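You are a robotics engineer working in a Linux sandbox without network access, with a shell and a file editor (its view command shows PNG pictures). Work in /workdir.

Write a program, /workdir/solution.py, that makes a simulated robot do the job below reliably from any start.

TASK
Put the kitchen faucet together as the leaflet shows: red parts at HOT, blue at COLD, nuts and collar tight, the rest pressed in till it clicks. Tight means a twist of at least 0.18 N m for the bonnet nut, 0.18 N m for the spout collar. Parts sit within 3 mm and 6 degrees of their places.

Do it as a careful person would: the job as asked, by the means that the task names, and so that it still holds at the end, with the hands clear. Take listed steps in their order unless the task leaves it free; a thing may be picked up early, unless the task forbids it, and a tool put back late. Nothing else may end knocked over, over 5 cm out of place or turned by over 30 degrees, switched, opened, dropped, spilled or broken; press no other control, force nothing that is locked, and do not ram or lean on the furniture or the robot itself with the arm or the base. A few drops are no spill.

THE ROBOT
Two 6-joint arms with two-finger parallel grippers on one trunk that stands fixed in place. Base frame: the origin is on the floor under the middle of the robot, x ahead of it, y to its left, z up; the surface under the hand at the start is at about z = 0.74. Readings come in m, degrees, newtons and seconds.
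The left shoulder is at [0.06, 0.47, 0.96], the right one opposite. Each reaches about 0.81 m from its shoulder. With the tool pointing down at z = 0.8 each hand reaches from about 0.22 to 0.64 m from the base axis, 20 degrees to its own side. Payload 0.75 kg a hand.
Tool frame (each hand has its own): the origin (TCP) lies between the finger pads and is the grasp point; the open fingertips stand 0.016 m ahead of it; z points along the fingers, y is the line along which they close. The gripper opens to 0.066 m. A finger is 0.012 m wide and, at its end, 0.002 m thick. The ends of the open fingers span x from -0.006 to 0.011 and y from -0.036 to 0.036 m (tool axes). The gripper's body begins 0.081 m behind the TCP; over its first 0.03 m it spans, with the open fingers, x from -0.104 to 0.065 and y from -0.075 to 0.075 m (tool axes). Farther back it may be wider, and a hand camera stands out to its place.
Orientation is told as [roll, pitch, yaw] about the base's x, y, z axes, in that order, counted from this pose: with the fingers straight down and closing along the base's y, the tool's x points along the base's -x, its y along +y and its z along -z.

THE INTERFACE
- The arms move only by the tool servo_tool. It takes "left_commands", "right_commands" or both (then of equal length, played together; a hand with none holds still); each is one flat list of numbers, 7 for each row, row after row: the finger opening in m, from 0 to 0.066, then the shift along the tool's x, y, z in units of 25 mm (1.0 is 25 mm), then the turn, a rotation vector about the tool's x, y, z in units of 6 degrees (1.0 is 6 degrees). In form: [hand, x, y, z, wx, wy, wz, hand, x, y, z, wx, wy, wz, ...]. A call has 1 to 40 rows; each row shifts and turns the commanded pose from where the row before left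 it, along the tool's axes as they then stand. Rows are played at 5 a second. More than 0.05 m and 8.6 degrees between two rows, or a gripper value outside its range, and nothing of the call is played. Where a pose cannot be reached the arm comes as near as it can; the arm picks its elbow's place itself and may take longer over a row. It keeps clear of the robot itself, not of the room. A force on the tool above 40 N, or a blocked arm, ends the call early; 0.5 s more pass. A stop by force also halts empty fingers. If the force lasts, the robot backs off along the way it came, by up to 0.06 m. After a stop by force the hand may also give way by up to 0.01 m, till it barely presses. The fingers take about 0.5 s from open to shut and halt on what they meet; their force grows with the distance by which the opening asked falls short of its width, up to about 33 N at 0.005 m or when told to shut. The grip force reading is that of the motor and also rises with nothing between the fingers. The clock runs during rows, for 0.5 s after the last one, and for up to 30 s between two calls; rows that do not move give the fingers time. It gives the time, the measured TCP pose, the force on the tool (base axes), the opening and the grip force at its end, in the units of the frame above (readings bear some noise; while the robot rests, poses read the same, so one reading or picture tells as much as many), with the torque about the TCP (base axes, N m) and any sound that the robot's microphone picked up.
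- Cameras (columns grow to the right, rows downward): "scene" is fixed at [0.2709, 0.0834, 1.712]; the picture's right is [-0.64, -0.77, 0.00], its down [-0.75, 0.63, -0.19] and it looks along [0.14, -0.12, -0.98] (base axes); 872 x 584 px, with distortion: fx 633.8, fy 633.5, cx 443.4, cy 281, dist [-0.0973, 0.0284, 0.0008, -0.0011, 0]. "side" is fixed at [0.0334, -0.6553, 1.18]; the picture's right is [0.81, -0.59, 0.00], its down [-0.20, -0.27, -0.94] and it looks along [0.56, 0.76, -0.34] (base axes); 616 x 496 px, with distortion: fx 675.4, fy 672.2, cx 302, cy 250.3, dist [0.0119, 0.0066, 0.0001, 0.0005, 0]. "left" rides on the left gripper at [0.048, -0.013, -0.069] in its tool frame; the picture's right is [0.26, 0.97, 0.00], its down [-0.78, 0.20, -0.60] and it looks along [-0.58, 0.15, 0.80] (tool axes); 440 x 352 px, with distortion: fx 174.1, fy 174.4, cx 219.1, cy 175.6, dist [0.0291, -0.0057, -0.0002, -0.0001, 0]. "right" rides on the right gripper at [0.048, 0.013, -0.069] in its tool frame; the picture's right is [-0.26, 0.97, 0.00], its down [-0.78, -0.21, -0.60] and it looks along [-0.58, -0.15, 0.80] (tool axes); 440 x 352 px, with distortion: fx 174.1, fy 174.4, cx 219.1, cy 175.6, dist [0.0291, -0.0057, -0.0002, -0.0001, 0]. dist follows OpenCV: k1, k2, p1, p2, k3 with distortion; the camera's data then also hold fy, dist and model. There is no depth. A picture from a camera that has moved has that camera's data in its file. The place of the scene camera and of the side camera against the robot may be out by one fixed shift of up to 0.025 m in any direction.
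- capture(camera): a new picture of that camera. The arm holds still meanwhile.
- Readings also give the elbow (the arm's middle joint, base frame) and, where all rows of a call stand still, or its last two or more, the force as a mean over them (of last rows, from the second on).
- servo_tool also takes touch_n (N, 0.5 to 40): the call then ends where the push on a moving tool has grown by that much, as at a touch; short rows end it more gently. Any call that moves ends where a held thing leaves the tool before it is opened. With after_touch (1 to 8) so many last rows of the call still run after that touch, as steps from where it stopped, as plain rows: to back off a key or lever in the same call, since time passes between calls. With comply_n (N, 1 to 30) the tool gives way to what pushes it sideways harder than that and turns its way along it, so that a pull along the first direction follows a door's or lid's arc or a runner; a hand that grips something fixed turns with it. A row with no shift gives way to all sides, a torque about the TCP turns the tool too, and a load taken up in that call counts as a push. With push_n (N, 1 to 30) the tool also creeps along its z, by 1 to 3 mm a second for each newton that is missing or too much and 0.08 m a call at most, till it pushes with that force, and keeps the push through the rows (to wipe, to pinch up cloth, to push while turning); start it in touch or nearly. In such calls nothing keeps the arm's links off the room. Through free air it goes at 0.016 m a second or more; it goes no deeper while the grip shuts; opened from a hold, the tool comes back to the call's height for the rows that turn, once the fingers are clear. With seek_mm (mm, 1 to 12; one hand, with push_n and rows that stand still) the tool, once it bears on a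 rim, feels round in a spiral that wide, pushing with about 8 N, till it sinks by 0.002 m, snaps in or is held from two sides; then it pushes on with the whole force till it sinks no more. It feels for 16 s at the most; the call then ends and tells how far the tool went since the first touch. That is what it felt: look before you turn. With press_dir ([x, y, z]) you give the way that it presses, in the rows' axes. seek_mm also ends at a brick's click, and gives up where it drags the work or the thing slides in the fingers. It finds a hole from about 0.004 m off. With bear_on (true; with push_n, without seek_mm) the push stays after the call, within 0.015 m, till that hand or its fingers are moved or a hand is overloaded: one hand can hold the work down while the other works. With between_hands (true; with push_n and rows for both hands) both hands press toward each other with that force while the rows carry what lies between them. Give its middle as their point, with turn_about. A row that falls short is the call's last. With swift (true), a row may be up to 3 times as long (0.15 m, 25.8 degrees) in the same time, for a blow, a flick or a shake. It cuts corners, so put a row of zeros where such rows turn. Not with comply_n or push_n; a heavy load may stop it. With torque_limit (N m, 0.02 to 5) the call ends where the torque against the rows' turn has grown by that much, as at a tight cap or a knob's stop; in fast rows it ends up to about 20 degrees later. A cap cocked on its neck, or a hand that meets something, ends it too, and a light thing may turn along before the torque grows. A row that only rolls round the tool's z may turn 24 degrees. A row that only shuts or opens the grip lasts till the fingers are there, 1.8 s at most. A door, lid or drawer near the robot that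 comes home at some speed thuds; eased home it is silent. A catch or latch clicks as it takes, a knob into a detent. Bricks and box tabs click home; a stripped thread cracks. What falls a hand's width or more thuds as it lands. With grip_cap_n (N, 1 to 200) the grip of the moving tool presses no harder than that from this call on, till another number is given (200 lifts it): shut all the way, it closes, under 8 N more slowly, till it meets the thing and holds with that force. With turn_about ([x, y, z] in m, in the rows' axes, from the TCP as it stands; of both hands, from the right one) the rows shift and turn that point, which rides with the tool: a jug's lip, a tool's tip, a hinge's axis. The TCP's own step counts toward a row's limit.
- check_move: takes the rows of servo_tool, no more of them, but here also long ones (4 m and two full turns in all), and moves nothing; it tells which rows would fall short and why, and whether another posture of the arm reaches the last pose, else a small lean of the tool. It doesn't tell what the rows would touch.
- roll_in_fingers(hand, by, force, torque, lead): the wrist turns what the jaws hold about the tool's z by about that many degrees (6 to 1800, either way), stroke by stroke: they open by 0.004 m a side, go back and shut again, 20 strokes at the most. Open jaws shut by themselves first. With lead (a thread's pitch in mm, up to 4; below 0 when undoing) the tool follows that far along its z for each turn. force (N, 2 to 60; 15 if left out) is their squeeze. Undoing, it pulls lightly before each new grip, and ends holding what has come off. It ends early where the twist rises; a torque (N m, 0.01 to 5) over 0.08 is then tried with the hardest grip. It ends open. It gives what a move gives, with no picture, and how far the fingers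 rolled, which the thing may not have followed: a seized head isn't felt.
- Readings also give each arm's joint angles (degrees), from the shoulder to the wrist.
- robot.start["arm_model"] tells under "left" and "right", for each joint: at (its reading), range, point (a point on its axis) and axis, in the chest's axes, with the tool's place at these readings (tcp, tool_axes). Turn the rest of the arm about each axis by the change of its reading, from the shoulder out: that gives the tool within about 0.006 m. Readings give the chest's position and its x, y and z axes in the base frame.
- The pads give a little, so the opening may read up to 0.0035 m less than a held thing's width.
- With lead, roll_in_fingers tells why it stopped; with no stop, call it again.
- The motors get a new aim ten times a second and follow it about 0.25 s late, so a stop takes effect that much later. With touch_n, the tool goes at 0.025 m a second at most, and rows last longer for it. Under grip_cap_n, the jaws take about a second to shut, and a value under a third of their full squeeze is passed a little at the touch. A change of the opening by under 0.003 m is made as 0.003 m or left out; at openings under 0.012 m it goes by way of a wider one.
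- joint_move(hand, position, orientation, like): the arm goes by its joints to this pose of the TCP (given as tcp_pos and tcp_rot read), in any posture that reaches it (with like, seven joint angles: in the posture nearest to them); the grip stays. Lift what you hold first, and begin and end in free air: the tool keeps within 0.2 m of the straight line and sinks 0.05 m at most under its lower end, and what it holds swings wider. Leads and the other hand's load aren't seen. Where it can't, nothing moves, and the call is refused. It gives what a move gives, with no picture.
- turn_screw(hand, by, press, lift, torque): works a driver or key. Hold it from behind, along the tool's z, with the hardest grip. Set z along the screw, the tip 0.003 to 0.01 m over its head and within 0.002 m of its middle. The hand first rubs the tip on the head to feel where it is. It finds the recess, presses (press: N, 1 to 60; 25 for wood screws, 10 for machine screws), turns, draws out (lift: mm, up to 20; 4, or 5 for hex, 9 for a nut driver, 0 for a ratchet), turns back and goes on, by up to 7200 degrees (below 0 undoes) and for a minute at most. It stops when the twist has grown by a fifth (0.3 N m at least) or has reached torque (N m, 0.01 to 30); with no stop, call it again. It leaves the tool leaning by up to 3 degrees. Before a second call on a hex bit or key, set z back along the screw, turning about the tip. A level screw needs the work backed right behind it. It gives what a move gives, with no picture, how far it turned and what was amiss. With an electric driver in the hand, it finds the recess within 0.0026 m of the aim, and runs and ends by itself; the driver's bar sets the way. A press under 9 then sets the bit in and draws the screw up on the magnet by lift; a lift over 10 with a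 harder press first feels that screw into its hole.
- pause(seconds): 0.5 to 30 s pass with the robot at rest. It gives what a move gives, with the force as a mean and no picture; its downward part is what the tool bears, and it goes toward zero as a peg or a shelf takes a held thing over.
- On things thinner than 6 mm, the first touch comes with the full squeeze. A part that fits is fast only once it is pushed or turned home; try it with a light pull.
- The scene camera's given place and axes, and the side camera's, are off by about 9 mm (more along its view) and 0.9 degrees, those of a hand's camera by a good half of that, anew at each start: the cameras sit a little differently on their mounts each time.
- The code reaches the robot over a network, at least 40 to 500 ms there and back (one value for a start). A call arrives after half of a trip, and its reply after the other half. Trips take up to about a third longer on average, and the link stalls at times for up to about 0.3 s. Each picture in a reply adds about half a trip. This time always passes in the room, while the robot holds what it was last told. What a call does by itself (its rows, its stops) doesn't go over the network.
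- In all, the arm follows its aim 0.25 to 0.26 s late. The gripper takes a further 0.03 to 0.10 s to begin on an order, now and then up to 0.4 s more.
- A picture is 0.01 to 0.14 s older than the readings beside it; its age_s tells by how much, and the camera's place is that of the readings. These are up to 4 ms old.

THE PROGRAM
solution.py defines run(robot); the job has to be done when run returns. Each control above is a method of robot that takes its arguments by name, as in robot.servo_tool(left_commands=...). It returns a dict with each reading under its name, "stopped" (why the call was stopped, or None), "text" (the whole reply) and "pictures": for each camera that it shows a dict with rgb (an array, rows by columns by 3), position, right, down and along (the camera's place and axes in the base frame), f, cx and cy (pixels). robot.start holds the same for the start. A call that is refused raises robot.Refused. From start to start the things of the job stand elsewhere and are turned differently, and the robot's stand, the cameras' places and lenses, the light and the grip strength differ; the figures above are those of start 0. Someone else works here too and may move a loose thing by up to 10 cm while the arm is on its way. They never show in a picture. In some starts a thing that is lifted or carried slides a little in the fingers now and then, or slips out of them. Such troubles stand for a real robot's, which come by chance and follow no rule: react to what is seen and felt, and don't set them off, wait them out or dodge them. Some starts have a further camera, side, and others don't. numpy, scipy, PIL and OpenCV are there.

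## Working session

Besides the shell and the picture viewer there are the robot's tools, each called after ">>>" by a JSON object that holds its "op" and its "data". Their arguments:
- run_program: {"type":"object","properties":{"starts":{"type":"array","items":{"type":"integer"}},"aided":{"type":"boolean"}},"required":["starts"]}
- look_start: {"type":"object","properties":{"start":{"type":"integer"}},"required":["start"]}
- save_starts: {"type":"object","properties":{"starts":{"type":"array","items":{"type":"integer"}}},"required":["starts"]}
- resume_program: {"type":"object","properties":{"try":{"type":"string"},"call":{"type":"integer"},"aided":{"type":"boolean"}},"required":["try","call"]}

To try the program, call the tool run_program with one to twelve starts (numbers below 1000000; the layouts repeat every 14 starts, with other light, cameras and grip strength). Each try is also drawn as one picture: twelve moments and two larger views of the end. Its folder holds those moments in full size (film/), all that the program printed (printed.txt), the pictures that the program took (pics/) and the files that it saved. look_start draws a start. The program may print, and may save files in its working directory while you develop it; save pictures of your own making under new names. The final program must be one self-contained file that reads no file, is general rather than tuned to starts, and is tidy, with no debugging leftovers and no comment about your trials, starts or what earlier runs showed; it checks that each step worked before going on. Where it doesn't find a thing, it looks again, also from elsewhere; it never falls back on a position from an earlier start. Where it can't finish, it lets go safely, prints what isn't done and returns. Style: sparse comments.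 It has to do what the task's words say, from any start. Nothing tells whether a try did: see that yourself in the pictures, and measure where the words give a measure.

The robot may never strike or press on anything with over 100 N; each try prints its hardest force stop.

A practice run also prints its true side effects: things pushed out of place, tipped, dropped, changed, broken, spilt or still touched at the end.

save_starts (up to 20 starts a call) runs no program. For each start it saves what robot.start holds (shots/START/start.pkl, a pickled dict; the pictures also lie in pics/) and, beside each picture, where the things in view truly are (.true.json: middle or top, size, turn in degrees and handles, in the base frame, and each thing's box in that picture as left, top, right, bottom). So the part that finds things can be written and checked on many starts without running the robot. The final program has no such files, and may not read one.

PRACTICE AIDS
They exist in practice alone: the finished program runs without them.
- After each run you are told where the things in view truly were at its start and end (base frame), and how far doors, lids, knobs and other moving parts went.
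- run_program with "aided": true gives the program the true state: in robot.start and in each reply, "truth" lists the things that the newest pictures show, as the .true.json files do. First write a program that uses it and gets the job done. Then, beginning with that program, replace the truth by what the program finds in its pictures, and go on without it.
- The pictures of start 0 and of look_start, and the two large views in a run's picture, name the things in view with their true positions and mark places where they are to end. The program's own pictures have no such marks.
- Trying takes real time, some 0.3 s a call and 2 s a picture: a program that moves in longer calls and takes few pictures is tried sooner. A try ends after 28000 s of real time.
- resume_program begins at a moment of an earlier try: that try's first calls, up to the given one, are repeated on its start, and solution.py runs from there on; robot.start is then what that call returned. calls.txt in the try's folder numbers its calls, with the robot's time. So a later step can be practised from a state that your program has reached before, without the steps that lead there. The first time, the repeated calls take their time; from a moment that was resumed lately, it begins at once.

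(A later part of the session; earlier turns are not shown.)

```bash
cd /workdir; cat src/e_room.py; cat src/c_models.py
```

```text
# ---------------------------------------------------------------- the work area

LOOSE, HELD, SEATED, FITTED, LOST = range(5)


class Thing:
    def __init__(self, shape, T):
        self.shape, self.T, self.state = shape, T, LOOSE

    @property
    def p(self):
        return self.T[:3, 3]

    @property
    def yaw(self):
        return np.arctan2(self.T[1, 0] - self.T[0, 1], self.T[0, 0] + self.T[1, 1])

    def on(self, port):
        return norm((self.p - port)[:2]) < .008 and self.p[2] > SLAB

    def lost(self):
        """The thing still counts as being in the way till stock is taken anew."""
        self.state = LOST
        return Lost(f"the {self.shape.name} isn't in its place")


class Room:
    """What stands where, in the faucet's frame."""

    def __init__(self):
        self.things = []

    def faucet(self, eye):
        """The edges of the faucet as far as it's built."""
        fitted = [(t.shape, t.T, apply(inv(t.T), eye)) for t in self.things if t.state == FITTED and t.shape is not SPOUT]
        edges = joined([faucet_body(eye)] + [placed(T, shape(near)) for shape, T, near in fitted])
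        seen = np.ones(len(edges[0]), bool)
        for shape, T, near in fitted:
            seen &= ~shape.hides(apply(inv(T), edges[0]), near)
        return [e[seen] for e in edges]

    def top(self, port):
        """The height of what's built on a port."""
        return max([PORT_TOP] + [t.p[2] + t.shape.height for t in self.things if t.state == FITTED and t.on(port)])

    def gaps(self, P, skip=None):
        """The distance of each point from the furniture, the faucet and the things, but for the table."""
        leaflet = np.c_[.11 + .4 * (P[:, 2] - TABLE) - P[:, 0], abs(P[:, 1] - .07) - .26, P[:, 2] - 1.02]
        gaps = [outside(leaflet), outside(SHELF - P[:, :2]), box_distance(P, (-.0643, -.159, 0), (.0643, .159, SLAB)),
                box_distance(P, (-.031, -.135, 0), (.031, .135, DECK))]
        gaps = np.min(gaps + [cylinder_distance(P - centre, outer, 0, PORT_TOP) for centre, outer, _ in PORTS], 0)
        for thing in self.things:
            near = abs(P - thing.p).max(1) < (.3 if thing.shape.period > np.pi else .11)
            if thing is not skip and thing.state != HELD and near.any():
                gaps[near] = np.minimum(gaps[near], thing.shape.distance(apply(inv(thing.T), P[near])))
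        return gaps

    def strain(self, arm, poses, body, skip=None, bound=np.inf):
        """How awkward and how cramped the worst of some poses of a hand is. From the bound on it counts as endless."""
        worst, q = 0., None
        for T in poses:
            q = arm.inverse(T, q) if T[2, 2] < -.4 else None
            if q is None or not arm.allows(q, 1):
                return np.inf
            strain = norm([max(0, 66 * DEG - q[2]) / (15 * DEG), q[3] / (60 * DEG), q[5] / (100 * DEG), np.arccos(-T[2, 2]) / (40 * DEG)]) ** 2
            strain += 4 * sum(norm(untwist(inv(T) @ bad) / np.repeat([.04, 12 * DEG], 3)) < 1 for bad in arm.failures)
            if strain < bound:
                P = arm.outline(q, body)
                behind = np.minimum(norm(P - T[:3, 3], axis=1), .15)
                gap = (np.minimum(self.gaps(P + 4 * MM * UP, skip), P[:, 2] + 5 * MM - TABLE) - .03 * behind).min()
                strain += (max(0, .012 - gap) / .004) ** 2 if gap > -.002 else np.inf
            if strain >= bound:
                return np.inf
            worst = max(worst, strain)
        return worst

    def easiest(self, arm, thing, options):
        """The least strain, and its choice, among pairs of a choice and the poses that a hand takes for it round a thing."""
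        facing = lambda option: -option[1][0][:3, 0] @ heading(arm.azimuth(option[1][0][:3, 3]))
        best, body = (np.inf, None), gripper_points(RECIPES[thing.shape].opening)
        for choice, poses in sorted((o for o in options if facing(o) > -.2), key=facing, reverse=True):
            best = min(best, (self.strain(arm, poses, body, thing, best[0]), choice), key=lambda b: b[0])
        return best

    def clearings(self, thing, side):
        """Free places on the table between the arms, some way apart, the best first. Side is a y to tend to."""
        spots = grid((-.22, -.14, TABLE), (-.1, .14, TABLE), .015)[::2]
        free = np.min([self.gaps(spots + z * UP, thing) for z in (.01, .03)], 0)
        merit = np.minimum(free, .06) - norm(spots[:, :2] - [-.17, side / 2], axis=1) / 8
        return [T[:3, 3] for T in peaks(np.array([pose(p) for p in spots]), merit, 6, .04)]

    def haunts(self, shape):
        """Where a shape may stand, the likeliest first: an area and the height of its foot."""
        if shape in HOLES:
            board, hole = HOLES[shape][0], np.array(HOLES[shape][1]) * MM
            for middle in [apply(t.T, hole)[:2] for t in self.things if t.shape is board]:
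                yield (middle - .03, middle + .03), TABLE + hole[2]
            yield ZONES[SPOUT_BOARD] if shape is SPOUT else BENCH, TABLE + hole[2]
        if shape in ZONES:
            yield ZONES[shape], TABLE
        if shape is not SPOUT:
            yield BENCH, TABLE

    def take_stock(self, pics):
        """Finds the things on the table anew in pictures."""
        self.things = [t for t in self.things if t.state == HELD or t.state != LOST and t.p[2] > SLAB]
        for shape, count in STOCK:
            yaws = {0: [0], np.pi / 2: np.arange(6) * 15 * DEG, 2 * np.pi: span(36 * DEG, 6 * DEG)}[shape.period]
            missing = lambda: sum(t.shape is shape for t in self.things) < count
            for area, z in self.haunts(shape):
                fits = [fit_upright([pic for pic in pics if norm(pic.T[:3, 3] - T[:3, 3]) < .45], shape, T)
                        for T in (scan(pics, shape, *area, z, yaws, count + 4) if missing() else [])]
                for fit in sorted(fits, key=lambda f: -f.quality * f.support / (f.support + 20)):
                    if missing() and fit.quality > .38 and not self.taken(shape, fit.T):
                        self.things.append(Thing(shape, fit.T))

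    def taken(self, shape, T, skip=None):
        """Tells whether another part stands in that place."""
        others = [t for t in self.things if t is not skip and t.state != HELD and isinstance(t.shape, Part)]
        return isinstance(shape, Part) and any(norm((t.p - T[:3, 3])[:2]) < .02 for t in others)


def fit_upright(pics, shape, T):
    return Fit([(pic, pic.T) for pic in pics], shape, T, spread([3, 3, .3], [1 if shape is SPOUT else .3] * 2 + [8 if shape.period else .01]))


class Roadmap:
    """Finds a way between two postures of an arm that keeps clear of everything."""

    LEVERS = np.array([.6, .55, .45, .22, .22, .12])

    def __init__(self, room, arm, end, opening, other):
        self.room, self.arm, self.other, self.nodes = room, arm, inv(other.tool), [arm.q, end]
        self.body = gripper_points(opening)
        if arm.thing:
            self.body = np.r_[self.body, apply(arm.held, arm.thing.shape.points)]
        self.ends = [(P, self.gaps(P)) for P in (arm.outline(q, self.body) for q in self.nodes)]
        self.edges = {}

    def gaps(self, P):
        hand = box_distance(apply(self.other, P), GRIPPER_BODY.min(0), [*GRIPPER_BODY.max(0)[:2], .016])
        return np.minimum(np.minimum(self.room.gaps(P), hand), P[:, 2] - TABLE)

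    def toll(self, postures):
        """The price of being near things in each posture. What is near at an end needs only draw away."""
        P = np.array([self.arm.outline(q, self.body) for q in postures])
        gaps = self.gaps(P.reshape(-1, 3)).reshape(P.shape[:2])
        enough = np.minimum(*(gap - MM + .2 * norm(P - Q, axis=2) for Q, gap in self.ends))
        lack = lambda margin: np.maximum(np.minimum(enough, margin) - gaps, 0).max(1)
        return np.where(lack(.006) > 0, np.inf, (lack(.03) / .008) ** 2)

    def price(self, a, b):
        length = norm((b - a) * self.LEVERS)
        for n in (3, int(length / .012) + 1):
            postures = a + (np.arange(n)[:, None] + .5) / n * (b - a)
            tolls = self.toll(postures)
            if tolls.max() == np.inf or not all(map(self.arm.allows, postures[n // 6::n // 3 + 1])):
                return np.inf
        return .03 + length * (1 + tolls.mean()) + .05 * tolls.max()

    def grow(self, count, random):
        """Adds postures round and between the ends, mostly over and in front of them."""
        a, b = (self.arm.forward(q)[0][:3, 3] for q in self.nodes[:2])
        for _ in range(count):
            shares = np.clip(random.uniform(-.7, 1.7) + random.normal(0, 1, 3) * random.integers(2), 0, 1)
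            q, far = self.nodes[0] + shares.mean() * (self.nodes[1] - self.nodes[0]), random.uniform(.02, .15)
            shift = random.normal([-.4, .2 * self.arm.sign, .5], .6) * far
            turn = random.normal(0, 1, 3) * [1.2, 1.2, 3] * far * random.integers(2)
            q = self.arm.inverse(pose(a + shares * (b - a) + shift, expm(turn) @ self.arm.forward(q)[0][:3, :3]), q)
            if q is not None and self.arm.allows(q, .5) and self.toll([q])[0] < 6:
                self.nodes.append(q)

    def cheapest(self, among, caution, patience):
        """The cheapest chain among some nodes. An edge is only priced once a promising chain uses it."""
        nodes, best = np.array(self.nodes)[among], (np.inf, [])
        lengths, tolls = norm((nodes[:, None] - nodes) * self.LEVERS, axis=2), self.toll(nodes)
        prices = .03 + lengths * (1 + caution * lengths + (tolls[:, None] + tolls) / 2)
        for _ in range(patience):
            totals, before = dijkstra(prices, indices=0, return_predecessors=True)
            if totals[1] >= best[0]:
                break
            chain = [1]
            while chain[0]:
                chain.insert(0, before[chain[0]])
            for i, j in zip(chain, chain[1:]):
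                if (among[i], among[j]) not in self.edges:
                    self.edges[among[i], among[j]] = self.price(nodes[i], nodes[j])
                prices[i, j] = self.edges[among[i], among[j]]
                if prices[i, j] == np.inf:
                    break
            best = min(best, (prices[chain[:-1], chain[1:]].sum(), [among[i] for i in chain]))
        return best

    def find(self):
        """Joint angles along the way, closer together where it's tight."""
        random, length = np.random.default_rng(len(self.arm.sightings)), norm((self.nodes[1] - self.nodes[0]) * self.LEVERS)
        best = self.cheapest([0, 1], 0, 1)
        for count, fair in ((80, 1.3), (120, 2.5), (250, np.inf)):
            if best[0] >= fair * (length + .05):
                self.grow(count, random)
                chain = self.cheapest(list(range(len(self.nodes))), 6, count)[1]
                best = min(best, self.cheapest([0, 1, *chain[1:-1]], 0, 30))
        legs = [(self.nodes[i], self.nodes[j]) for i, j in zip(best[1], best[1][1:])]
        paces = [.035 / np.sqrt(1 + min(self.toll(np.linspace(a, b, 7)).max(), 8)) for a, b in legs]
        return [q for (a, b), pace in zip(legs, paces) for q in self.arm.swing(a, b, pace)[0]]


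# ---------------------------------------------------------------- shapes

TABLE, SLAB, DECK, PORT_TOP = .74, .7908, .8098, .835
BENCH, SHELF = ((-.27, -.35), (.12, .34)), np.array([.03, .36])
HOT, MIDDLE, COLD = (np.array([0, y, 0.]) for y in (.1016, 0, -.1016))
PORTS = [(HOT, 13.95 * MM, 10.13 * MM), (MIDDLE, 15.45 * MM, 12.2 * MM), (COLD, 13.95 * MM, 10.13 * MM)]


def rectangle(x0, x1, y0, y1, z):
    corners = np.array([(x0, y0, z), (x1, y0, z), (x1, y1, z), (x0, y1, z)])
    for a, b in zip(corners, np.roll(corners, 1, 0)):
        yield a, b, (a + b) / 2 - corners.mean(0)


def faucet_body(eye):
    pieces = []
    for a, b, out in rectangle(-.0643, .0643, -.159, .159, SLAB):
        drop = .02 * UP * ((eye - a) @ out > 0)
        pieces.append(segment(a - drop, b - drop, out / 20 - drop, GREY, 5 * MM))
    for s, kind in ((1, RED), (-1, BLUE)):
        pieces += [segment(*side, kind, 2.5 * MM) for side in rectangle(-.05875, -.03673, s * .0766, s * .1266, SLAB)]
    for centre, outer, bore in PORTS:
        top = centre + PORT_TOP * UP
        rim = ring(top, outer, BRASS)
        rim[3][rim[2] @ (eye - top) > outer] = ANY
        pieces += [rim, ring(top, bore, ANY)] + flanks(centre, outer, DECK + .003, PORT_TOP - .002, eye, BRASS)
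    edges = joined(pieces)
    hidden = behind_box(edges[0], eye, (-.031, -.135, SLAB), (.031, .135, DECK + MM))
    for centre, outer, _ in PORTS:
        hidden |= behind_cylinder(edges[0], eye, centre, outer - .4 * MM, SLAB, PORT_TOP - .4 * MM)
    return [e[~hidden] for e in edges]


def finger_section(width, side, back):
    """Corners of a finger's cross-section, so many mm behind its tip."""
    front, rear = 8.33 + .2 * back, -1.5 - .359 * back
    inner, outer = (side * (width / 2 / MM + y) for y in (.101 * back, 1.71 + .448 * back))
    return np.c_[[front, front, rear, rear], [inner, outer, outer, inner], np.full(4, 15.8 - back)] * MM


def fingers(width):
    def model(eye):
        pieces = []
        for side in (1, -1):
            tip, near, far = (finger_section(width, side, back) for back in (0, 22, 45))
            faces = side * np.cross(near - tip, np.roll(tip, -1, 0) - tip)
            faces /= norm(faces, axis=1)[:, None]
            seen = ((eye - tip) * faces).sum(1) > 0
            for i in range(4):
                if seen[i] != seen[i - 1]:
                    pieces.append(segment(tip[i], (near if i in (1, 2) else far)[i], faces[i] + faces[i - 1], DARK, 1.5 * MM))
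                if seen[i]:
                    pieces.append(segment(tip[i], tip[(i + 1) % 4], UP, DARK))
        return joined(pieces)
    return model


def gripper_hulls(width):
    for side in (1, -1):
        yield np.r_[finger_section(width, side, 0), finger_section(width, side, 72)]
        yield np.array([(x, side * (width / 2 + y), z) for x in (-.03, .021)
                        for y, z in ((.008, -.036), (.026, -.036), (.036, -.05), (.036, -.075), (.01, -.075))])
    yield np.array(list(itertools.product((-.1, .0), (-.075, .075), (-.069, -.072))))


def grid(low, high, step):
    return np.array(list(itertools.product(*(np.linspace(a, b, int((b - a) / step) + 2) for a, b in zip(low, high)))))


GRIPPER_BODY = np.concatenate([grid(*box) for box in (
    ((-30, -76, -105), (26, 76, -80), 14), ((-116, -26, -137), (-60, 26, -96), 14), ((-60, -16, -135), (-30, 16, -105), 17),
    ((26, -27, -92), (66, 27, -62), 14), ((-35, -35, -230), (35, 35, -105), 24))]) * MM


def gripper_points(width):
    blades = [finger_section(width, side, back) for side in (1, -1) for back in (0, 4, 9, 15, 22, 30, 40, 50)]
    knuckle = grid((-.03, width / 2 + .008, -.075), (.021, width / 2 + .032, -.042), .018)
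    return np.concatenate([GRIPPER_BODY, knuckle, knuckle * [1, -1, 1], *blades, *((b + np.roll(b, 1, 0)) / 2 for b in blades)])


def outside(excess):
    """Signed distance from a box, given how far a point exceeds it along each axis."""
    return norm(np.maximum(excess, 0), axis=-1) + np.minimum(excess.max(-1), 0)


def box_distance(P, low, high):
    return outside(np.maximum(np.array(low) - P, P - high))


def cylinder_distance(P, r, z0, z1):
    return outside(np.c_[norm(P[:, :2], axis=1) - r, np.maximum(z0 - P[:, 2], P[:, 2] - z1)])


NEAR, ROUND, FAR = 1, 0, -1


class Part:
    """A round part, in mm from its foot: solids (radius, from, to), rims (radius, height, kind, side)
    and walls (radius, from, to, kind)."""

    period = 0.

    def __init__(self, name, solids, rims, walls=()):
        self.name, self.solids = name, np.array(solids) * MM
        self.rims = [(r * MM, z * MM, kind, side) for r, z, kind, side in rims]
        self.walls = [(r * MM, z0 * MM, z1 * MM, kind) for r, z0, z1, kind in walls]
        self.radius, _, self.height = self.solids.max(0)
        self.points = np.concatenate(self.hulls())

    def pieces(self, eye):
        for r, z, kind, side in self.rims:
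            rim = ring(z * UP, r, kind, 16 + 2 * int(r / MM))
            yield [e[side * (rim[2] @ eye - r) >= 0] for e in rim]
        for r, z0, z1, kind in self.walls:
            yield from flanks(np.zeros(3), r, z0, z1, eye, kind)

    def hides(self, P, eye):
        return np.any([behind_cylinder(P, eye, np.zeros(3), r - .5 * MM, z0, z1 - 1.5 * MM) for r, z0, z1 in self.solids], 0)

    def hulls(self):
        return [np.r_[ring(z0 * UP, r, 0, 12)[0], ring(z1 * UP, r, 0, 12)[0]] for r, z0, z1 in self.solids]

    def distance(self, P):
        return np.min([cylinder_distance(P, *solid) for solid in self.solids], 0)

    def __call__(self, eye):
        edges = joined(self.pieces(eye))
        seen = ~self.hides(edges[0], eye)
        return [e[seen] for e in edges]


class Handle(Part):
    period = np.pi / 2
    balls = [23.7 * MM * heading(a) + 22 * MM * UP for a in np.arange(4) * np.pi / 2]

    def pieces(self, eye):
        yield from super().pieces(eye)
        for ball in self.balls:
            out = ball * [1, 1, 0] / norm(ball[:2])
            across = np.cross(out, eye - ball) / norm(np.cross(out, eye - ball))
            for side in (across, -across):
                yield segment(ball - .012 * out + .0028 * side, ball - .005 * out + .0028 * side, side, GREY, 1.5 * MM)
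            along = np.cross(eye - ball, across) / norm(eye - ball)
            a = np.radians(np.arange(-120, 121, 24))[:, None]
            rim = np.cos(a) * along + np.sin(a) * across
            yield ball + .0048 * rim, np.cos(a) * across - np.sin(a) * along, rim, np.full(len(a), GREY)

    def hulls(self):
        cube = np.array(list(itertools.product((-.005, .005), repeat=3)))
        return super().hulls() + [np.r_[ball + cube, ball * [0, 0, 1] + cube] for ball in self.balls]

    def distance(self, P):
        return np.minimum(super().distance(P), cylinder_distance(P, .029, .017, .027))


class Spout(Part):
    """The gooseneck, with its outlet toward -x."""

    period, tube, bend, shoulder, outlet = 2 * np.pi, 8.9 * MM, .055, .153, np.array([-.11, 0, 0])

    def __init__(self, name, lowest):
        a = np.linspace(0, np.pi, 50)[:, None]
        rise = np.arange(lowest, self.shoulder, .003)[:, None]
        self.line = np.r_[rise * UP, self.bend * (np.cos(a) - 1) * [1, 0, 0] + (self.shoulder + self.bend * np.sin(a)) * UP,
                          self.outlet + np.arange(.15, .14, -.003)[:, None] * UP]
        super().__init__(name, [(8.9, 0, 217)], [])

    def pieces(self, eye):
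        along = np.gradient(self.line, axis=0)
        along /= norm(along, axis=1)[:, None]
        toward = eye - self.line
        toward -= along * (toward * along).sum(1)[:, None]
        far = norm(toward, axis=1)[:, None]
        k = np.minimum(self.tube / far, .9)
        for side in (1, -1):
            out = (side * np.cross(along, toward) * np.sqrt(1 - k * k) + k * toward) / far
            yield self.line + self.tube * out, along, out, np.full(len(out), ANY)
        yield from flanks(self.outlet, .0108, .122, .138, eye, ANY)

    def hides(self, P, eye):
        return np.zeros(len(P), bool)

    def hulls(self):
        line = np.r_[np.zeros((1, 3)), self.line[::5], [self.outlet + .13 * UP]]
        ball = np.r_[np.eye(3), -np.eye(3)] * .011
        return [np.r_[a + ball, b + ball] for a, b in zip(line, line[1:])]

    def distance(self, P):
        x, z = P[:, 0] + self.bend, P[:, 2] - self.shoulder
        legs = np.minimum(np.hypot(x - self.bend, np.maximum(-P[:, 2], 0)), np.hypot(x + self.bend, np.maximum(.128 - P[:, 2], 0)))
        return np.hypot(np.where(z > 0, np.hypot(x, z) - self.bend, legs), P[:, 1]) - .011


class Board:
    """A wooden block that parts come in."""

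    period = 2 * np.pi

    def __init__(self, name, low, high):
        self.name, self.low, self.high = name, np.array(low) * MM, np.array(high) * MM

    def distance(self, P):
        return box_distance(P, self.low, self.high)

    def __call__(self, eye):
        return joined(segment(*side, ANY, 5 * MM) for side in rectangle(*np.c_[self.low, self.high][:2].ravel(), self.high[2]))


def cartridge(name, colour):
    return Part(name, [(10, 0, 25), (12.45, 25, 28), (8.2, 28, 40), (3.9, 40, 56)],
                [(3.25, 56, ANY, ROUND), (8, 38.4, colour, FAR), (8.2, 28, colour, NEAR), (3.9, 40, ANY, NEAR),
                 (12.45, 28, ANY, ROUND), (12.45, 25, ANY, NEAR)],
                [(3.9, 41, 55, ANY), (8.2, 29, 38, colour), (10, 15, 24, ANY)])


def button(name, colour):
    return Part(name, [(3.5, 0, 5), (9.3, 5, 15)], [(9, 14, colour, FAR), (9, 5, colour, NEAR)], [(9.1, 6, 13, colour)])


RED_CARTRIDGE, BLUE_CARTRIDGE = cartridge("red cartridge", RED), cartridge("blue cartridge", BLUE)
RED_BUTTON, BLUE_BUTTON = button("red button", RED), button("blue button", BLUE)
NUT = Part("bonnet nut", [(17, 16, 18.2), (18.9, 0, 16)],
           [(17, 18.2, ANY, ROUND), (8.55, 16.8, ANY, ROUND), (18.9, 1.2, BRASS, NEAR)], [(18.9, 2, 15, BRASS)])
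COLLAR = Part("spout collar", [(18.5, 23, 25.1), (20.4, 0, 23)], [(18.45, 25.1, GREY, ROUND), (9.72, 23.95, ANY, ROUND)])
HANDLE = Handle("cross handle", [(14.5, 0, 6), (11, 6, 32.1)], [(11, 32.1, GREY, ROUND), (4.5, 31.3, ANY, ROUND)])
BUSHING = Part("spout bushing", [(12, 0, 20), (13.6, 20, 29)],
               [(13.5, 29, WHITE, FAR), (13.3, 29, ANY, NEAR), (9.1, 29, DARK, ROUND), (13.6, 20, ANY, NEAR)], [(13.6, 21, 28, ANY)])
SPOUT, HELD_SPOUT = Spout("spout", .05), Spout("spout", .003)
SPOUT_BOARD, CARTRIDGE_BOARD = Board("spout board", (-95, -36, 0), (95, 36, 44)), Board("cartridge board", (-102, -40, 0), (102, 40, 18))

# How many there are of each shape, the holes in the boards that parts come in (mm), and where to look first for the others.
STOCK = [(CARTRIDGE_BOARD, 1), (SPOUT_BOARD, 1), (SPOUT, 1), (NUT, 2), (COLLAR, 1), (HANDLE, 2),
         (BUSHING, 1), (RED_CARTRIDGE, 1), (BLUE_CARTRIDGE, 1), (RED_BUTTON, 1), (BLUE_BUTTON, 1)]
HOLES = {SPOUT: (SPOUT_BOARD, (75, 18, 2)), BUSHING: (SPOUT_BOARD, (-76, -16, 24)),
         RED_CARTRIDGE: (CARTRIDGE_BOARD, (-72, 0, 4)), BLUE_CARTRIDGE: (CARTRIDGE_BOARD, (-17, 0, 4)),
         RED_BUTTON: (CARTRIDGE_BOARD, (33, 0, 13)), BLUE_BUTTON: (CARTRIDGE_BOARD, (78, 0, 13))}
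ZONES = {CARTRIDGE_BOARD: ((-.2, .15), (.11, .34)), SPOUT_BOARD: ((-.14, -.33), (.11, -.14)), HANDLE: ((-.27, -.35), (-.04, .34))}
```

```bash
cd /workdir; cat src/b_vision.py; cat stub.sh build.sh o.sh; cat devjob.py; cat ed.py
```

```text
# ---------------------------------------------------------------- edge fitting

ANY, RED, BLUE, BRASS, GREY, DARK, WHITE = range(7)
HUES = np.array([[0, 0, 0], [1, -.7, -.3], [-.8, 0, .8], [.45, .45, -.9], [-.8, 0, .8],
                 [-.33, -.33, -.33], [.33, .33, .33]])


class Picture:
    def __init__(self, data):
        self.rgb = cv2.GaussianBlur(data["rgb"].astype(np.float32), (0, 0), .6)
        self.f = np.array([data["f"], data.get("fy", data["f"])])
        self.centre = np.array([data["cx"], data["cy"]])
        self.dist = np.array(data.get("dist", np.zeros(5)))
        self.T = pose(data["position"], nearest_rotation([data[k] for k in ("right", "down", "along")]))
        self.free = np.ones(self.rgb.shape[:2], np.uint8)

    def slopes(self, blur):
        """Gradients of the tint and of the brightness, along the columns and the rows."""
        known = self.__dict__.setdefault("known", {})
        if blur not in known:
            image = cv2.GaussianBlur(self.rgb, (0, 0), blur)
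            light = image.mean(2, keepdims=True) + 10
            known[blur] = [cv2.Sobel(np.dstack([image / light, np.log(light)]), cv2.CV_32F, *d) / 8 for d in ((1, 0), (0, 1))]
        return known[blur]

    def pixels(self, X):
        n = np.clip(X[..., :2] / np.maximum(X[..., 2:], 1e-4), -1.9, 1.9)
        x, y, k = n[..., 0], n[..., 1], self.dist
        r = x * x + y * y
        g = 1 + r * (k[0] + r * k[1])
        return np.stack([x * g + 2 * k[2] * x * y + k[3] * (r + 2 * x * x),
                         y * g + 2 * k[3] * x * y + k[2] * (r + 2 * y * y)], -1) * self.f + self.centre

    def shows(self, X, u):
        h, w = self.free.shape
        i, j = np.round(u[..., 1]).astype(int), np.round(u[..., 0]).astype(int)
        inside = (X[..., 2] > .008) & (i > 1) & (j > 1) & (i < h - 2) & (j < w - 2)
        return inside & (self.free[np.clip(i, 0, h - 1), np.clip(j, 0, w - 1)] > 0)

    def sample(self, u, image=None):
        u = u.astype(np.float32)
        return cv2.remap(self.rgb if image is None else image, u[..., 0], u[..., 1],
                         cv2.INTER_LINEAR, borderMode=cv2.BORDER_REPLICATE)

    def cover(self, X, margin=3):
        """Marks the hull of points in the camera's frame as hidden."""
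        hull = cv2.convexHull(np.round(self.pixels(X)).astype(np.int32))
        cv2.fillConvexPoly(self.free, hull, 0)
        cv2.polylines(self.free, [hull], True, 0, 2 * margin)

    def project(self, T, edges):
        """Pixels, outward normals and visibility of edge points."""
        P, tangent, outward, _ = edges
        X = apply(T, P)
        u = self.pixels(X)
        t, o = (self.pixels(apply(T, P + 1e-4 * d)) - u for d in (tangent, outward))
        n = np.c_[t[:, 1], -t[:, 0]] / (norm(t, axis=1)[:, None] + 1e-12)
        return u, n * np.where((n * o).sum(1) < 0, -1, 1)[:, None], self.shows(X, u)

    def probe(self, u, n, kind, reach):
        """Offset along each normal to the likeliest edge, and its weight."""
        s = np.arange(-reach - 1, reach + 1.01, .5)
        side = np.c_[-n[:, 1], n[:, 0]]
        line = sum(self.sample(u[:, None] + n[:, None] * s[:, None] + a * side[:, None]) for a in (-1, 0, 1)) / 3
        light = line.mean(2)
        step = (line[:, :-2] - line[:, 2:]) / (light.mean(1)[:, None, None] + 15)
        tint = line / (light[..., None] + 10)
        along = lambda g: np.maximum(np.einsum("nsc,nc->ns", g, HUES[kind]), 0)
        e = np.where(np.isin(kind, (RED, BLUE, DARK, WHITE))[:, None], along(step), norm(step, axis=2) / 1.7)
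        if reach > 2.5:
            e = np.where(((kind > ANY) & (kind < DARK))[:, None], along(tint[:, :-2] - tint[:, 2:]), e)
        peak = (e[:, 1:-1] >= e[:, :-2]) & (e[:, 1:-1] > e[:, 2:])
        score = peak * np.sqrt(e[:, 1:-1]) * np.exp(-(s[2:-2] / reach) ** 2)
        i, j = np.arange(len(u)), score.argmax(1) + 1
        a, b, c = e[i, j - 1], e[i, j], e[i, j + 1]
        offset = s[j + 1] + .5 * np.clip(.5 * (a - c) / np.minimum(a - 2 * b + c, -1e-9), -.5, .5)
        return offset, (score.max(1) > 0) * b ** 2 / (b ** 2 + .05 ** 2)


class Fit:
    """Fits a model's edges to views, given as pairs of a picture and its camera's pose.

    T is the model's pose and cov how far it may be off, in its own frame."""

    def __init__(self, views, model, T, cov, reaches=(4, 3, 2, 1.5, 1.5)):
        x, prior = np.zeros(6), inv(cov)
        self.T, self.info, self.quality, self.support = T, np.zeros((6, 6)), 0., 0.
        for reach in reaches:
            found = [self.match(pic, inv(camera) @ T, x, model, reach) for pic, camera in views]
            found = [f for f in found if f]
            if not found:
                return
            misses = lambda x: np.concatenate([f[0](x) for f in found])
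            weight = np.concatenate([f[1] for f in found])
            r, sigma, step = misses(x), max(.3, reach / 4), np.zeros(6)
            J = np.stack([(misses(x + e * 1e-5) - r) / 1e-5 for e in np.eye(6)], 1)
            for power in (1, 1, 2, 2):
                w = weight / (1 + ((r + J @ step) / sigma) ** 2) ** power / (2 * sigma) ** 2
                H = J.T @ (J * w[:, None])
                step = -solve(H + prior, J.T @ (w * r) + prior @ x)
            x = x + step
        hits = weight * (abs(misses(x)) < .8)
        self.T, self.info, self.quality, self.support = T @ twist(x), H, hits.mean(), hits.sum()

    @property
    def score(self):
        return self.quality * self.support

    @staticmethod
    def match(pic, T, x, model, reach):
        edges = model(inv(T @ twist(x))[:3, 3])
        u, n, ok = pic.project(T @ twist(x), edges)
        if ok.sum() < 8:
            return None
        P, u, n = edges[0][ok], u[ok], n[ok]
        offset, weight = pic.probe(u, n, edges[3][ok], reach)
        target = u + n * offset[:, None]
        return lambda x: ((pic.pixels(apply(T @ twist(x), P)) - target) * n).sum(1), weight


def survey(pic, T, model, moves, blur, most):
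    """Edge evidence for a model at T in the camera's frame after each of the moves."""
    edges = model(inv(T)[:3, 3])
    edges = [e[::len(e) // most + 1] for e in edges]
    n, kind = pic.project(T, edges)[1], edges[3]
    tinted = (kind > ANY) & (kind < DARK)
    mix = np.c_[HUES[kind] * tinted[:, None], np.where(kind == DARK, -.5, .5) * ~tinted]
    scores = []
    for chunk in np.array_split(T @ moves, len(moves) // 2000 + 1):
        X = (edges[0] @ chunk[:, :3, :3].transpose(0, 2, 1) + chunk[:, None, :3, 3]).astype(np.float32)
        u = pic.pixels(X)
        gx, gy = (np.einsum("mnc,nc->mn", pic.sample(u, slope), mix) for slope in pic.slopes(blur))
        across, along = -gx * n[:, 0] - gy * n[:, 1], abs(gx * n[:, 1] - gy * n[:, 0])
        across, along = np.where(kind == ANY, abs(across) / 2, across), np.where(kind == ANY, along / 2, along / 4)
        gain = np.sqrt(np.clip(across, 0, .1)) - np.sqrt(np.minimum(along, .1)) - .01
        scores.append((gain * pic.shows(X, u)).mean(1))
    return np.concatenate(scores)


def peaks(poses, scores, count, apart):
    """The best of the poses, each some way off the others."""
    scores = scores.copy()
    for _ in range(min(count, len(scores))):
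        best = poses[scores.argmax()]
        yield best
        scores[(abs(poses - best)[:, :3] / [20 * apart, 20 * apart, 20 * apart, apart]).max((1, 2)) < 1] = -np.inf


def search(views, model, T, cov, moves, tries=3, blur=1., reaches=(3, 2, 1.5, 1.5)):
    """The best fit among the most promising of the moves."""
    scores = sum(survey(pic, inv(camera) @ T, model, moves, blur, 400) for pic, camera in views)
    fits = [Fit(views, model, T @ move, cov, reaches) for move in peaks(moves, scores, tries, 3 * MM)]
    return max(fits, key=lambda f: f.score)


def scan(pics, model, low, high, z, yaws, count):
    """Likely poses of an upright model in a rectangle, by all the pictures that show it."""
    poses, scores, tile = [], [], .064
    shifts = lattice(*[np.arange(-.03, .031, .004)] * 2, [0], [0])
    for x, y in itertools.product(*(np.arange(a + tile / 2, b + tile / 2, tile) for a, b in zip(low, high))):
        near = []
        for pic in pics:
            X = apply(inv(pic.T), shifts[::51, :3, 3] + [x, y, z])
            if (pic.shows(X, pic.pixels(X)) & (norm(X, axis=1) < .5)).any():
                near.append(pic)
        for yaw in yaws if near else []:
            T, moves = upright([x, y, z], yaw), upright([0, 0, 0], -yaw) @ shifts @ upright([0, 0, 0], yaw)
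            poses.append(T @ moves)
            scores.append(sum(survey(pic, inv(pic.T) @ T, model, moves, 1.5, 48) for pic in near) / np.sqrt(len(near) + 1))
    return list(peaks(np.concatenate(poses), np.concatenate(scores), count, .02)) if poses else []


def lattice(*ranges):
    """All moves by x, y, z and yaw from four lists."""
    x, y, z, a = (g.ravel() for g in np.meshgrid(*ranges))
    moves = np.tile(np.eye(4), (len(x), 1, 1))
    moves[:, :3, 3] = np.c_[x, y, z]
    moves[:, :2, :2] = np.c_[np.cos(a), -np.sin(a), np.sin(a), np.cos(a)].reshape(-1, 2, 2)
    return moves


def span(half, step):
    n = int(round(half / step))
    return np.arange(-n, n + 1) * step


# A model maps the eye's place to its visible edges: points, tangents, outward directions, kinds.

def segment(a, b, outward, kind, step=2 * MM):
    a, b = np.array(a, float), np.array(b, float)
    n = max(1, int(norm(b - a) / step + .437))
    P = a + (b - a) * (np.arange(n)[:, None] + .5) / n
    return P, np.tile((b - a) / norm(b - a), (n, 1)), np.tile(outward, (n, 1)), np.full(n, kind)


def ring(centre, r, kind, n=32):
    a = np.arange(n) * 2 * np.pi / n
    out = np.c_[np.cos(a), np.sin(a), 0 * a]
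    return centre + r * out, np.cross(UP, out), out, np.full(n, kind)


def flanks(centre, r, z0, z1, eye, kind):
    d = eye[:2] - centre[:2]
    if norm(d) < 1.1 * r:
        return []
    outs = [heading(np.arctan2(d[1], d[0]) + s * np.arccos(r / norm(d))) for s in (1, -1)]
    return [segment(centre + r * o + z0 * UP, centre + r * o + z1 * UP, o, kind) for o in outs]


def joined(pieces):
    return [np.concatenate(x) for x in zip(*pieces)]


def placed(T, edges):
    return apply(T, edges[0]), edges[1] @ T[:3, :3].T, edges[2] @ T[:3, :3].T, edges[3]


def behind_cylinder(P, eye, centre, r, z0, z1):
    d, q = eye - P + 1e-9, P - centre
    a, b, c = (d[:, :2] ** 2).sum(1), (q * d)[:, :2].sum(1), (q[:, :2] ** 2).sum(1) - r * r
    root = np.sqrt(np.maximum(b * b - a * c, 0))
    ends = np.sort((np.array([z0, z1]) - q[:, 2:]) / d[:, 2:])
    return np.minimum(np.minimum((root - b) / a, ends[:, 1]), 1) > np.maximum(np.maximum(-(root + b) / a, ends[:, 0]), 0)


def behind_box(P, eye, low, high):
    a, b = ((np.array(c) - P) / (eye - P + 1e-9) for c in (low, high))
    return np.minimum(np.maximum(a, b).min(1), 1) > np.maximum(np.minimum(a, b).max(1), 0)
#!/bin/sh
cd /workdir && printf "import sys; sys.path.insert(0,'/workdir')\nfrom devjob import *\nrun=driver($1)\n" > solution.py
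#!/bin/sh
cd /workdir && cat src/*.py > solution.py && python -c "import ast;ast.parse(open('solution.py').read())" && wc -l solution.py
d=$(ls -d runs/* | tail -1); [ -n "$2" ] && d=runs/$2; echo $d; sed 's/  */ /g; s/\[ /[/g; s/ \]/]/g' $d/out.txt | tail -n +${1:-1} | cut -c1-${W:-260}
from dev import *
import json,functools
from PIL import Image
NAMES={'red valve cartridge':RED_CARTRIDGE,'blue valve cartridge':BLUE_CARTRIDGE,'red index button':RED_BUTTON,'blue index button':BLUE_BUTTON,'bonnet nut':NUT,'spout collar':COLLAR,'cross handle':HANDLE,'spout bushing':BUSHING,'spout board':SPOUT_BOARD,'cartridge board':CARTRIDGE_BOARD,'gooseneck spout':SPOUT}
class DevStop(Exception): pass
G=dict(job=None,rb=None,B=None,pics=[],depth=0)
def true_base(arms):
    l,r=[apply(pose(a.errors[:3])@a.base,a.points[1]) for a in arms]; d=l-r
    return upright((l+r)/2*[1,1,0],np.arctan2(d[1],d[0])-np.pi/2)@pose([-.06,0,0])
def f1(x): return '['+' '.join(f'{v:.1f}' for v in np.ravel(x))+']'
def yawof(T): return np.degrees(logm(T[:3,:3])[2])
def tiltof(T): return np.degrees(np.arccos(np.clip(T[2,2],-1,1)))
def tru(shape,p):
    rb=G['rb']; B=G['B'] if G['B'] is not None else true_base(G['job'].arms)
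    c=[t for t in rb.truth or [] if NAMES.get(t['name']) is shape]
    if not c: return ''
    pos=lambda t:apply(B@upright([*t['centre'][:2],t['foot_top_z'][0]],(t['yaw']+90)*DEG),[.0565*(shape is SPOUT),0,0])
    t=min(c,key=lambda t:norm(pos(t)-p))
    return f"| true-est {f1((pos(t)-p)*1000)} yaw {t['yaw']+90:.0f} tilt {t['tilt']}"
def log(*a): rb=G['rb']; say(rb.n,f't{rb.time:.0f}',*a)
def state(a): return f"{a.side[0]} F{f1(a.force)} Mz {a.torque[2]:.2f} w {a.width*1000:.1f}"
def partstate(a):
    T=a.tool@a.held; port=min((HOT,MIDDLE,COLD),key=lambda c:norm((T[:3,3]-c)[:2]))+PORT_TOP*UP
    return f"foot{f1((T[:3,3]-port)*1000)} tilt{f1(np.degrees(T[:2,2]))}"+(f" yaw {yawof(T):.1f}" if a.thing.shape.period else '')
def hook(cls,name,after=None,before=None):
    f=getattr(cls,name)
    @functools.wraps(f)
    def g(*a,**k):
        if G['rb'] is None: return f(*a,**k)
        c=before(*a,**k) if before else None
        r=f(*a,**k)
        if after: after(r,c,*a,**k)
        return r
    setattr(cls,name,g)
def note(pic,L):
    if G['pics']: G['pics'][-1]['L']+=L
def a_look(pic,c,a): G['pics'].append(dict(n=G['rb'].n,side=a.side,T=pic.T,eye=a.eye,w=a.width,L=[],tag='',q=a.q,held=a.held if a.thing else None)); 
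hook(Arm,'look',a_look)
def a_reg(ok,T0,a,pic,model=None):
    G['pics'][-1]['T']=pic.T; G['pics'][-1]['ok']=ok; G['reg']='reg'+(f1((untwist(inv(T0)@pic.T)*S6)[:3]) if ok else '-')
hook(Arm,'register',a_reg,lambda a,pic,model=None:pic.T)
def shname(s): return next(k for k,v in SHAPES.items() if v is s)
def mark(tag,*L):
    P=G['pics'][-1]; P['tag']=tag; P['L']+=[(shname(s),T) for s,T in L]
_fu=fit_upright
def b_loc(job,a,th,wide=False): G['fits']=[]; return th.T
def a_loc(d,T0,job,a,th,wide=False):
    f=next(f for f in G['fits'] if f.T is th.T); mark('locate',(th.shape,th.T))
    log('  locate',G['reg'],f'q {f.quality:.2f} s {f.support:.0f} alt',f1([10*g.quality for g in G['fits'] if norm(g.T[:3,3]-th.p)>.004]),'d',f1((untwist(inv(T0)@th.T)*S6)[[0,1,5]]),tru(th.shape,th.p))
import lib
def fit_upright_logged(*a):
    f=_fu(*a); G.setdefault('fits',[]).append(f); return f
lib.__dict__['fit_upright']=fit_upright_logged
hook(Job,'locate',a_loc,b_loc)
def a_insp(f,h0,job,a,w=None):
    T=a.tool@a.held
    for P in G['pics'][-1-bool(w):]: P['tag']='inspect'; P['L'].append((shname(HELD_SPOUT if a.thing.shape is SPOUT else a.thing.shape),T))
    log('  inspect'+'-SLID'*bool(norm(untwist(inv(G['g0'])@a.gripped)[:5])>1e-6),G['reg'],f'q {f.quality:.2f} s {f.support:.0f} d',f1((np.r_[apply(a.held,RECIPES[a.thing.shape].grip*UP)-apply(h0,RECIPES[a.thing.shape].grip*UP),logm(a.held[:3,:3]@h0[:3,:3].T)])*S6),f'w {a.width*1000:.1f}',partstate(a),tru(a.thing.shape,T[:3,3]))
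hook(Job,'inspect',a_insp,lambda job,a,w=None:(G.__setitem__('g0',a.gripped),a.held)[1])
hook(Arm,'seek',lambda r,c,a:log('   SEEK',str(G['rb'].log[-2][-1]['stopped'])[30:70],state(a),partstate(a),a.sounds))
def a_find(path,t0,rm):
    if len(rm.nodes)>2 or not path: log('  way',rm.arm.side[0],len(path),'rows',len(rm.nodes),'nodes',len(rm.edges),'edges',f'{time.process_time()-t0:.1f}s','toll',f'{rm.toll(path).max():.1f}' if path else '-')
hook(Roadmap,'find',a_find,lambda rm:time.process_time())
_search=search
def search_logged(*a,**k):
    G['last_fit']=f=_search(*a,**k); return f
lib.__dict__['search']=search_logged
def a_check(r,c,job,a,th,port): mark('check',(th.shape,G['last_fit'].T)); log('  CHECK',th.shape.name,G['reg'],f'rise {(r if r is not None else np.nan)*1000:.1f} q {G["last_fit"].quality:.2f} yaw {yawof(th.T):.1f}',tru(th.shape,port+UP*(PORT_TOP+RECIPES[th.shape].home)))
hook(Job,'check',a_check)
def b_pick(job,a,th,g):
    T=th.T@g; log(' pick',a.side,th.shape.name,f1(th.p*1000),f'az {np.degrees(np.arctan2(-T[1,1]*0-T[0,1],T[1,1])):.0f} lean {np.degrees(np.arccos(-T[2,2])):.0f} strain {job.room.strain(a,[T],gripper_points(RECIPES[th.shape].opening),th):.1f}')
hook(Job,'pick',None,b_pick)
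hook(Arm,'jump',None,lambda a,q:log('   STOP',str(a.reply['stopped'])[:110],a.reply.get('heard') or '') if a.reply.get('stopped') and 'sank' not in str(a.reply['stopped']) else None)
hook(Job,'set_down',lambda r,c,job,a,s:log(' set down'),lambda job,a,s:log(' set_down',f1(s*1000)))
hook(Job,'berth',lambda r,c,*a,**k:G.__setitem__('berth',r))
hook(Job,'strokes',lambda r,c,*a:log('  strokes',r[0].side,np.degrees(r[1]).round(),np.degrees(r[2][[0,-1]]).round()))
hook(Job,'recover',None,lambda job,t,p:log('TROUBLE',type(t).__name__,str(t)[:200]))
def a_follow(r,c,a,path,load=None,tip=None,**k):
    if load is not None and a.thing and norm((a.tool@a.held)[:2,3]*[1,0])<.01 and abs((a.tool@a.held)[1,3])<.12: log(f'   push {norm(a.load):.0f}',state(a),partstate(a),a.reply.get('heard') or '')
    elif load is not None and not a.thing and a.opening==0: G.setdefault('mz',[]).append(f"{a.torque[2]*100:.0f}"+(a.reply.get('heard') or '')); G['last']=state(a)
    elif G.get('mz'): log('   stroke',' '.join(G.pop('mz')),G['last'])
    elif a.reply.get('heard'): log('   heard',a.reply['heard'])
hook(Arm,'follow',a_follow)
hook(Arm,'follow',lambda r,c,a,path,load=None,tip=None,**k:G.setdefault('moves',[]).append(dict(n=G['rb'].n,side=a.side,q0=c[0],aim0=c[1],goal=path[-1],prev=path[-2] if len(path)>1 else c[0],rows=len(path),aim=a.aim,q=a.q,rub=a.rub,heft=a.heft(a.q),load=load is not None,held=a.thing.shape.name if a.thing else '',w=a.width)),lambda a,*x,**k:(a.q,a.aim))
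hook(Arm,'grip',lambda r,c,a,o,**k:log('  grip',state(a),a.squeeze,a.reply.get('heard') or '') if o==0 and k.get('grip_cap_n')==200 else None)
def a_stock(r,c,room,pics):
    job=G['job']; rb=G['rb']
    log('stock',len(pics),'pics:',', '.join(f"{t.shape.name} {f1(t.p*1000)}" for t in room.things if t.state!=FITTED))
    if G['B'] is not None and rb.truth:
        seen={(t['name'],tuple(t['centre'][:2])):t for l in rb.log[-36:] for t in l[-1].get('truth') or []}
        log('TRUTH',', '.join(f"{t['name']} {f1(apply(G['B'],t['centre'])*1000)} t{t['tilt']}" for t in seen.values() if t['name'] in NAMES))
        G['stocks']=G.get('stocks',0)+1
        if G['stocks']>2: G['stocks']=0; raise DevStop('dev: enough surveys')
    if G['B'] is None and rb.truth:
        B=true_base(job.arms); seen={(t['name'],tuple(t['centre'][:2])):t for l in rb.log[-40:] for t in l[-1].get('truth') or []}; P=[];Q=[]
        for t in seen.values():
            sh=NAMES.get(t['name'])
            for th in room.things:
                if th.shape is sh and isinstance(sh,Part) and sh is not SPOUT and norm((apply(B,t['centre'])-th.p)[:2])<.02: P.append(t['centre'][:2]); Q.append(th.p[:2])
        P,Q=np.array(P),np.array(Q); z=lambda X:(X-X.mean(0))@[1,1j]; ang=np.angle((z(Q)*z(P).conj()).sum()); R=expm(UP*ang); G['B']=pose(np.r_[Q.mean(0),0]-R@np.r_[P.mean(0),0],R); log('B',f1(G['B'][:3,3]*1000),np.degrees(ang).round(1))
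hook(Room,'take_stock',a_stock)
def save(name):
    job=G['job']; rb=G['rb']
    P(open(f'ck_{name}.pkl','wb')).dump((rb.n,[{k:v for k,v in a.__dict__.items() if k!='robot'} for a in job.arms],dict(room=job.room,done=job.done,B=G['B'],rest={k:v for k,v in job.__dict__.items() if k not in('arms','room','done','arm','faults')})))
def b_build(job,shape,port): G['stocks']=0; save(job.done); log('STEP',job.done,shape.name,f'cpu {time.process_time():.0f}')
hook(Job,'build',None,b_build)
def load(path,rb):
    arms,ex=restore(path,rb); job=Job.__new__(Job); job.__dict__.update(ex.get('rest',{})); job.arm=None; job.arms,job.room,job.done=arms,ex['room'],ex['done']; G['B']=ex['B']
    job.faults=(Trouble,getattr(rb,'Refused',Trouble)); job.__dict__.setdefault('surveys',1)
    for a in arms: a.__dict__.setdefault('failures',[])
    for t in job.room.things: t.__dict__.setdefault('state',FITTED if t.__dict__.get('fitted') else LOOSE)
    return job
def final():
    rb=G['rb']
    if not rb.truth: return
    T={}
    for c in('scene','left','right'):
        for t in rb.capture(camera=c).get('truth') or []: T[t['name'],tuple(t['centre'])]=t
    rb.truth=list(T.values()); bad=[]
    for sh,port in STEPS:
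        s=tru(sh,port+UP*(PORT_TOP+RECIPES[sh].home)); say('FINAL',sh.name,s)
def dump():
    pickle.dump(G.pop('moves',[]),open('moves.pkl','wb')); pickle.dump(G['pics'],open('pics.pkl','wb')); pickle.dump([(n,name,{a:b for a,b in k.items() if not a.endswith('commands')},r) for n,name,k,r in G['rb'].log],open('log.pkl','wb'))
def driver(ck=None,upto=len(STEPS),only=None):
    def run(robot):
        rb=Proxy(robot); LOG[0]=None; G.update(rb=rb,B=None,pics=[]); t0=time.process_time()
        try:
            if ck:
                job=G['job']=load(ck,rb)
                for a in job.arms: a.read(robot.start) if a.side+'_tcp_pos' in robot.start else None
            else:
                job=G['job']=Job(rb); job.begin()
            try:
                for i in range(job.done,upto):
                    if only is None or i in only: job.build(*STEPS[i])
                    job.done+=1
                save(job.done)
            except (Trouble,robot.Refused,DevStop) as t: log('GAVE UP',t); print('GAVE UP',t)
            job.leave(); final(); log('END done',job.done,f'cpu {time.process_time()-t0:.0f}'); print('done',job.done)
        except Exception: say(traceback.format_exc()); print(traceback.format_exc()[-500:])
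        finally: dump()
    return run
def picture(run,d):
    f=d['file']; j=json.load(open(f+'.json')); j=j.get('camera',j); j['rgb']=np.array(Image.open(f+'.png').convert('RGB')); p=Picture(j); p.T=d['T']
    for h in gripper_hulls(d['w']): p.cover(apply(inv(d['eye']),h))
    return p

def pictures(run):
    import glob
    D=pickle.load(open(f'/workdir/runs/{run}/pics.pkl','rb'))
    F=sorted((f[:-5] for f in glob.glob(f'/workdir/runs/{run}/pics/*.json') if f.endswith(('left.json','right.json')) and not os.path.basename(f).startswith('000')),key=lambda f:int(os.path.basename(f).split('_')[0]))
    for d,f in zip(D,F): d['file']=f; assert f.endswith(d['side']),(d['n'],f)
    return D
def sub(f,*pairs):
    s=open(f).read()
    for a,b in zip(pairs[::2],pairs[1::2]):
        assert s.count(a)==1,(f,a,s.count(a)); s=s.replace(a,b)
    open(f,'w').write(s)
def between(f,a,b,new):
    s=open(f).read(); assert s.count(a)==1,(a,s.count(a)); i=s.index(a); j=s.index(b,i+1) if b else len(s); open(f,'w').write(s[:i]+new+s[j:])
```

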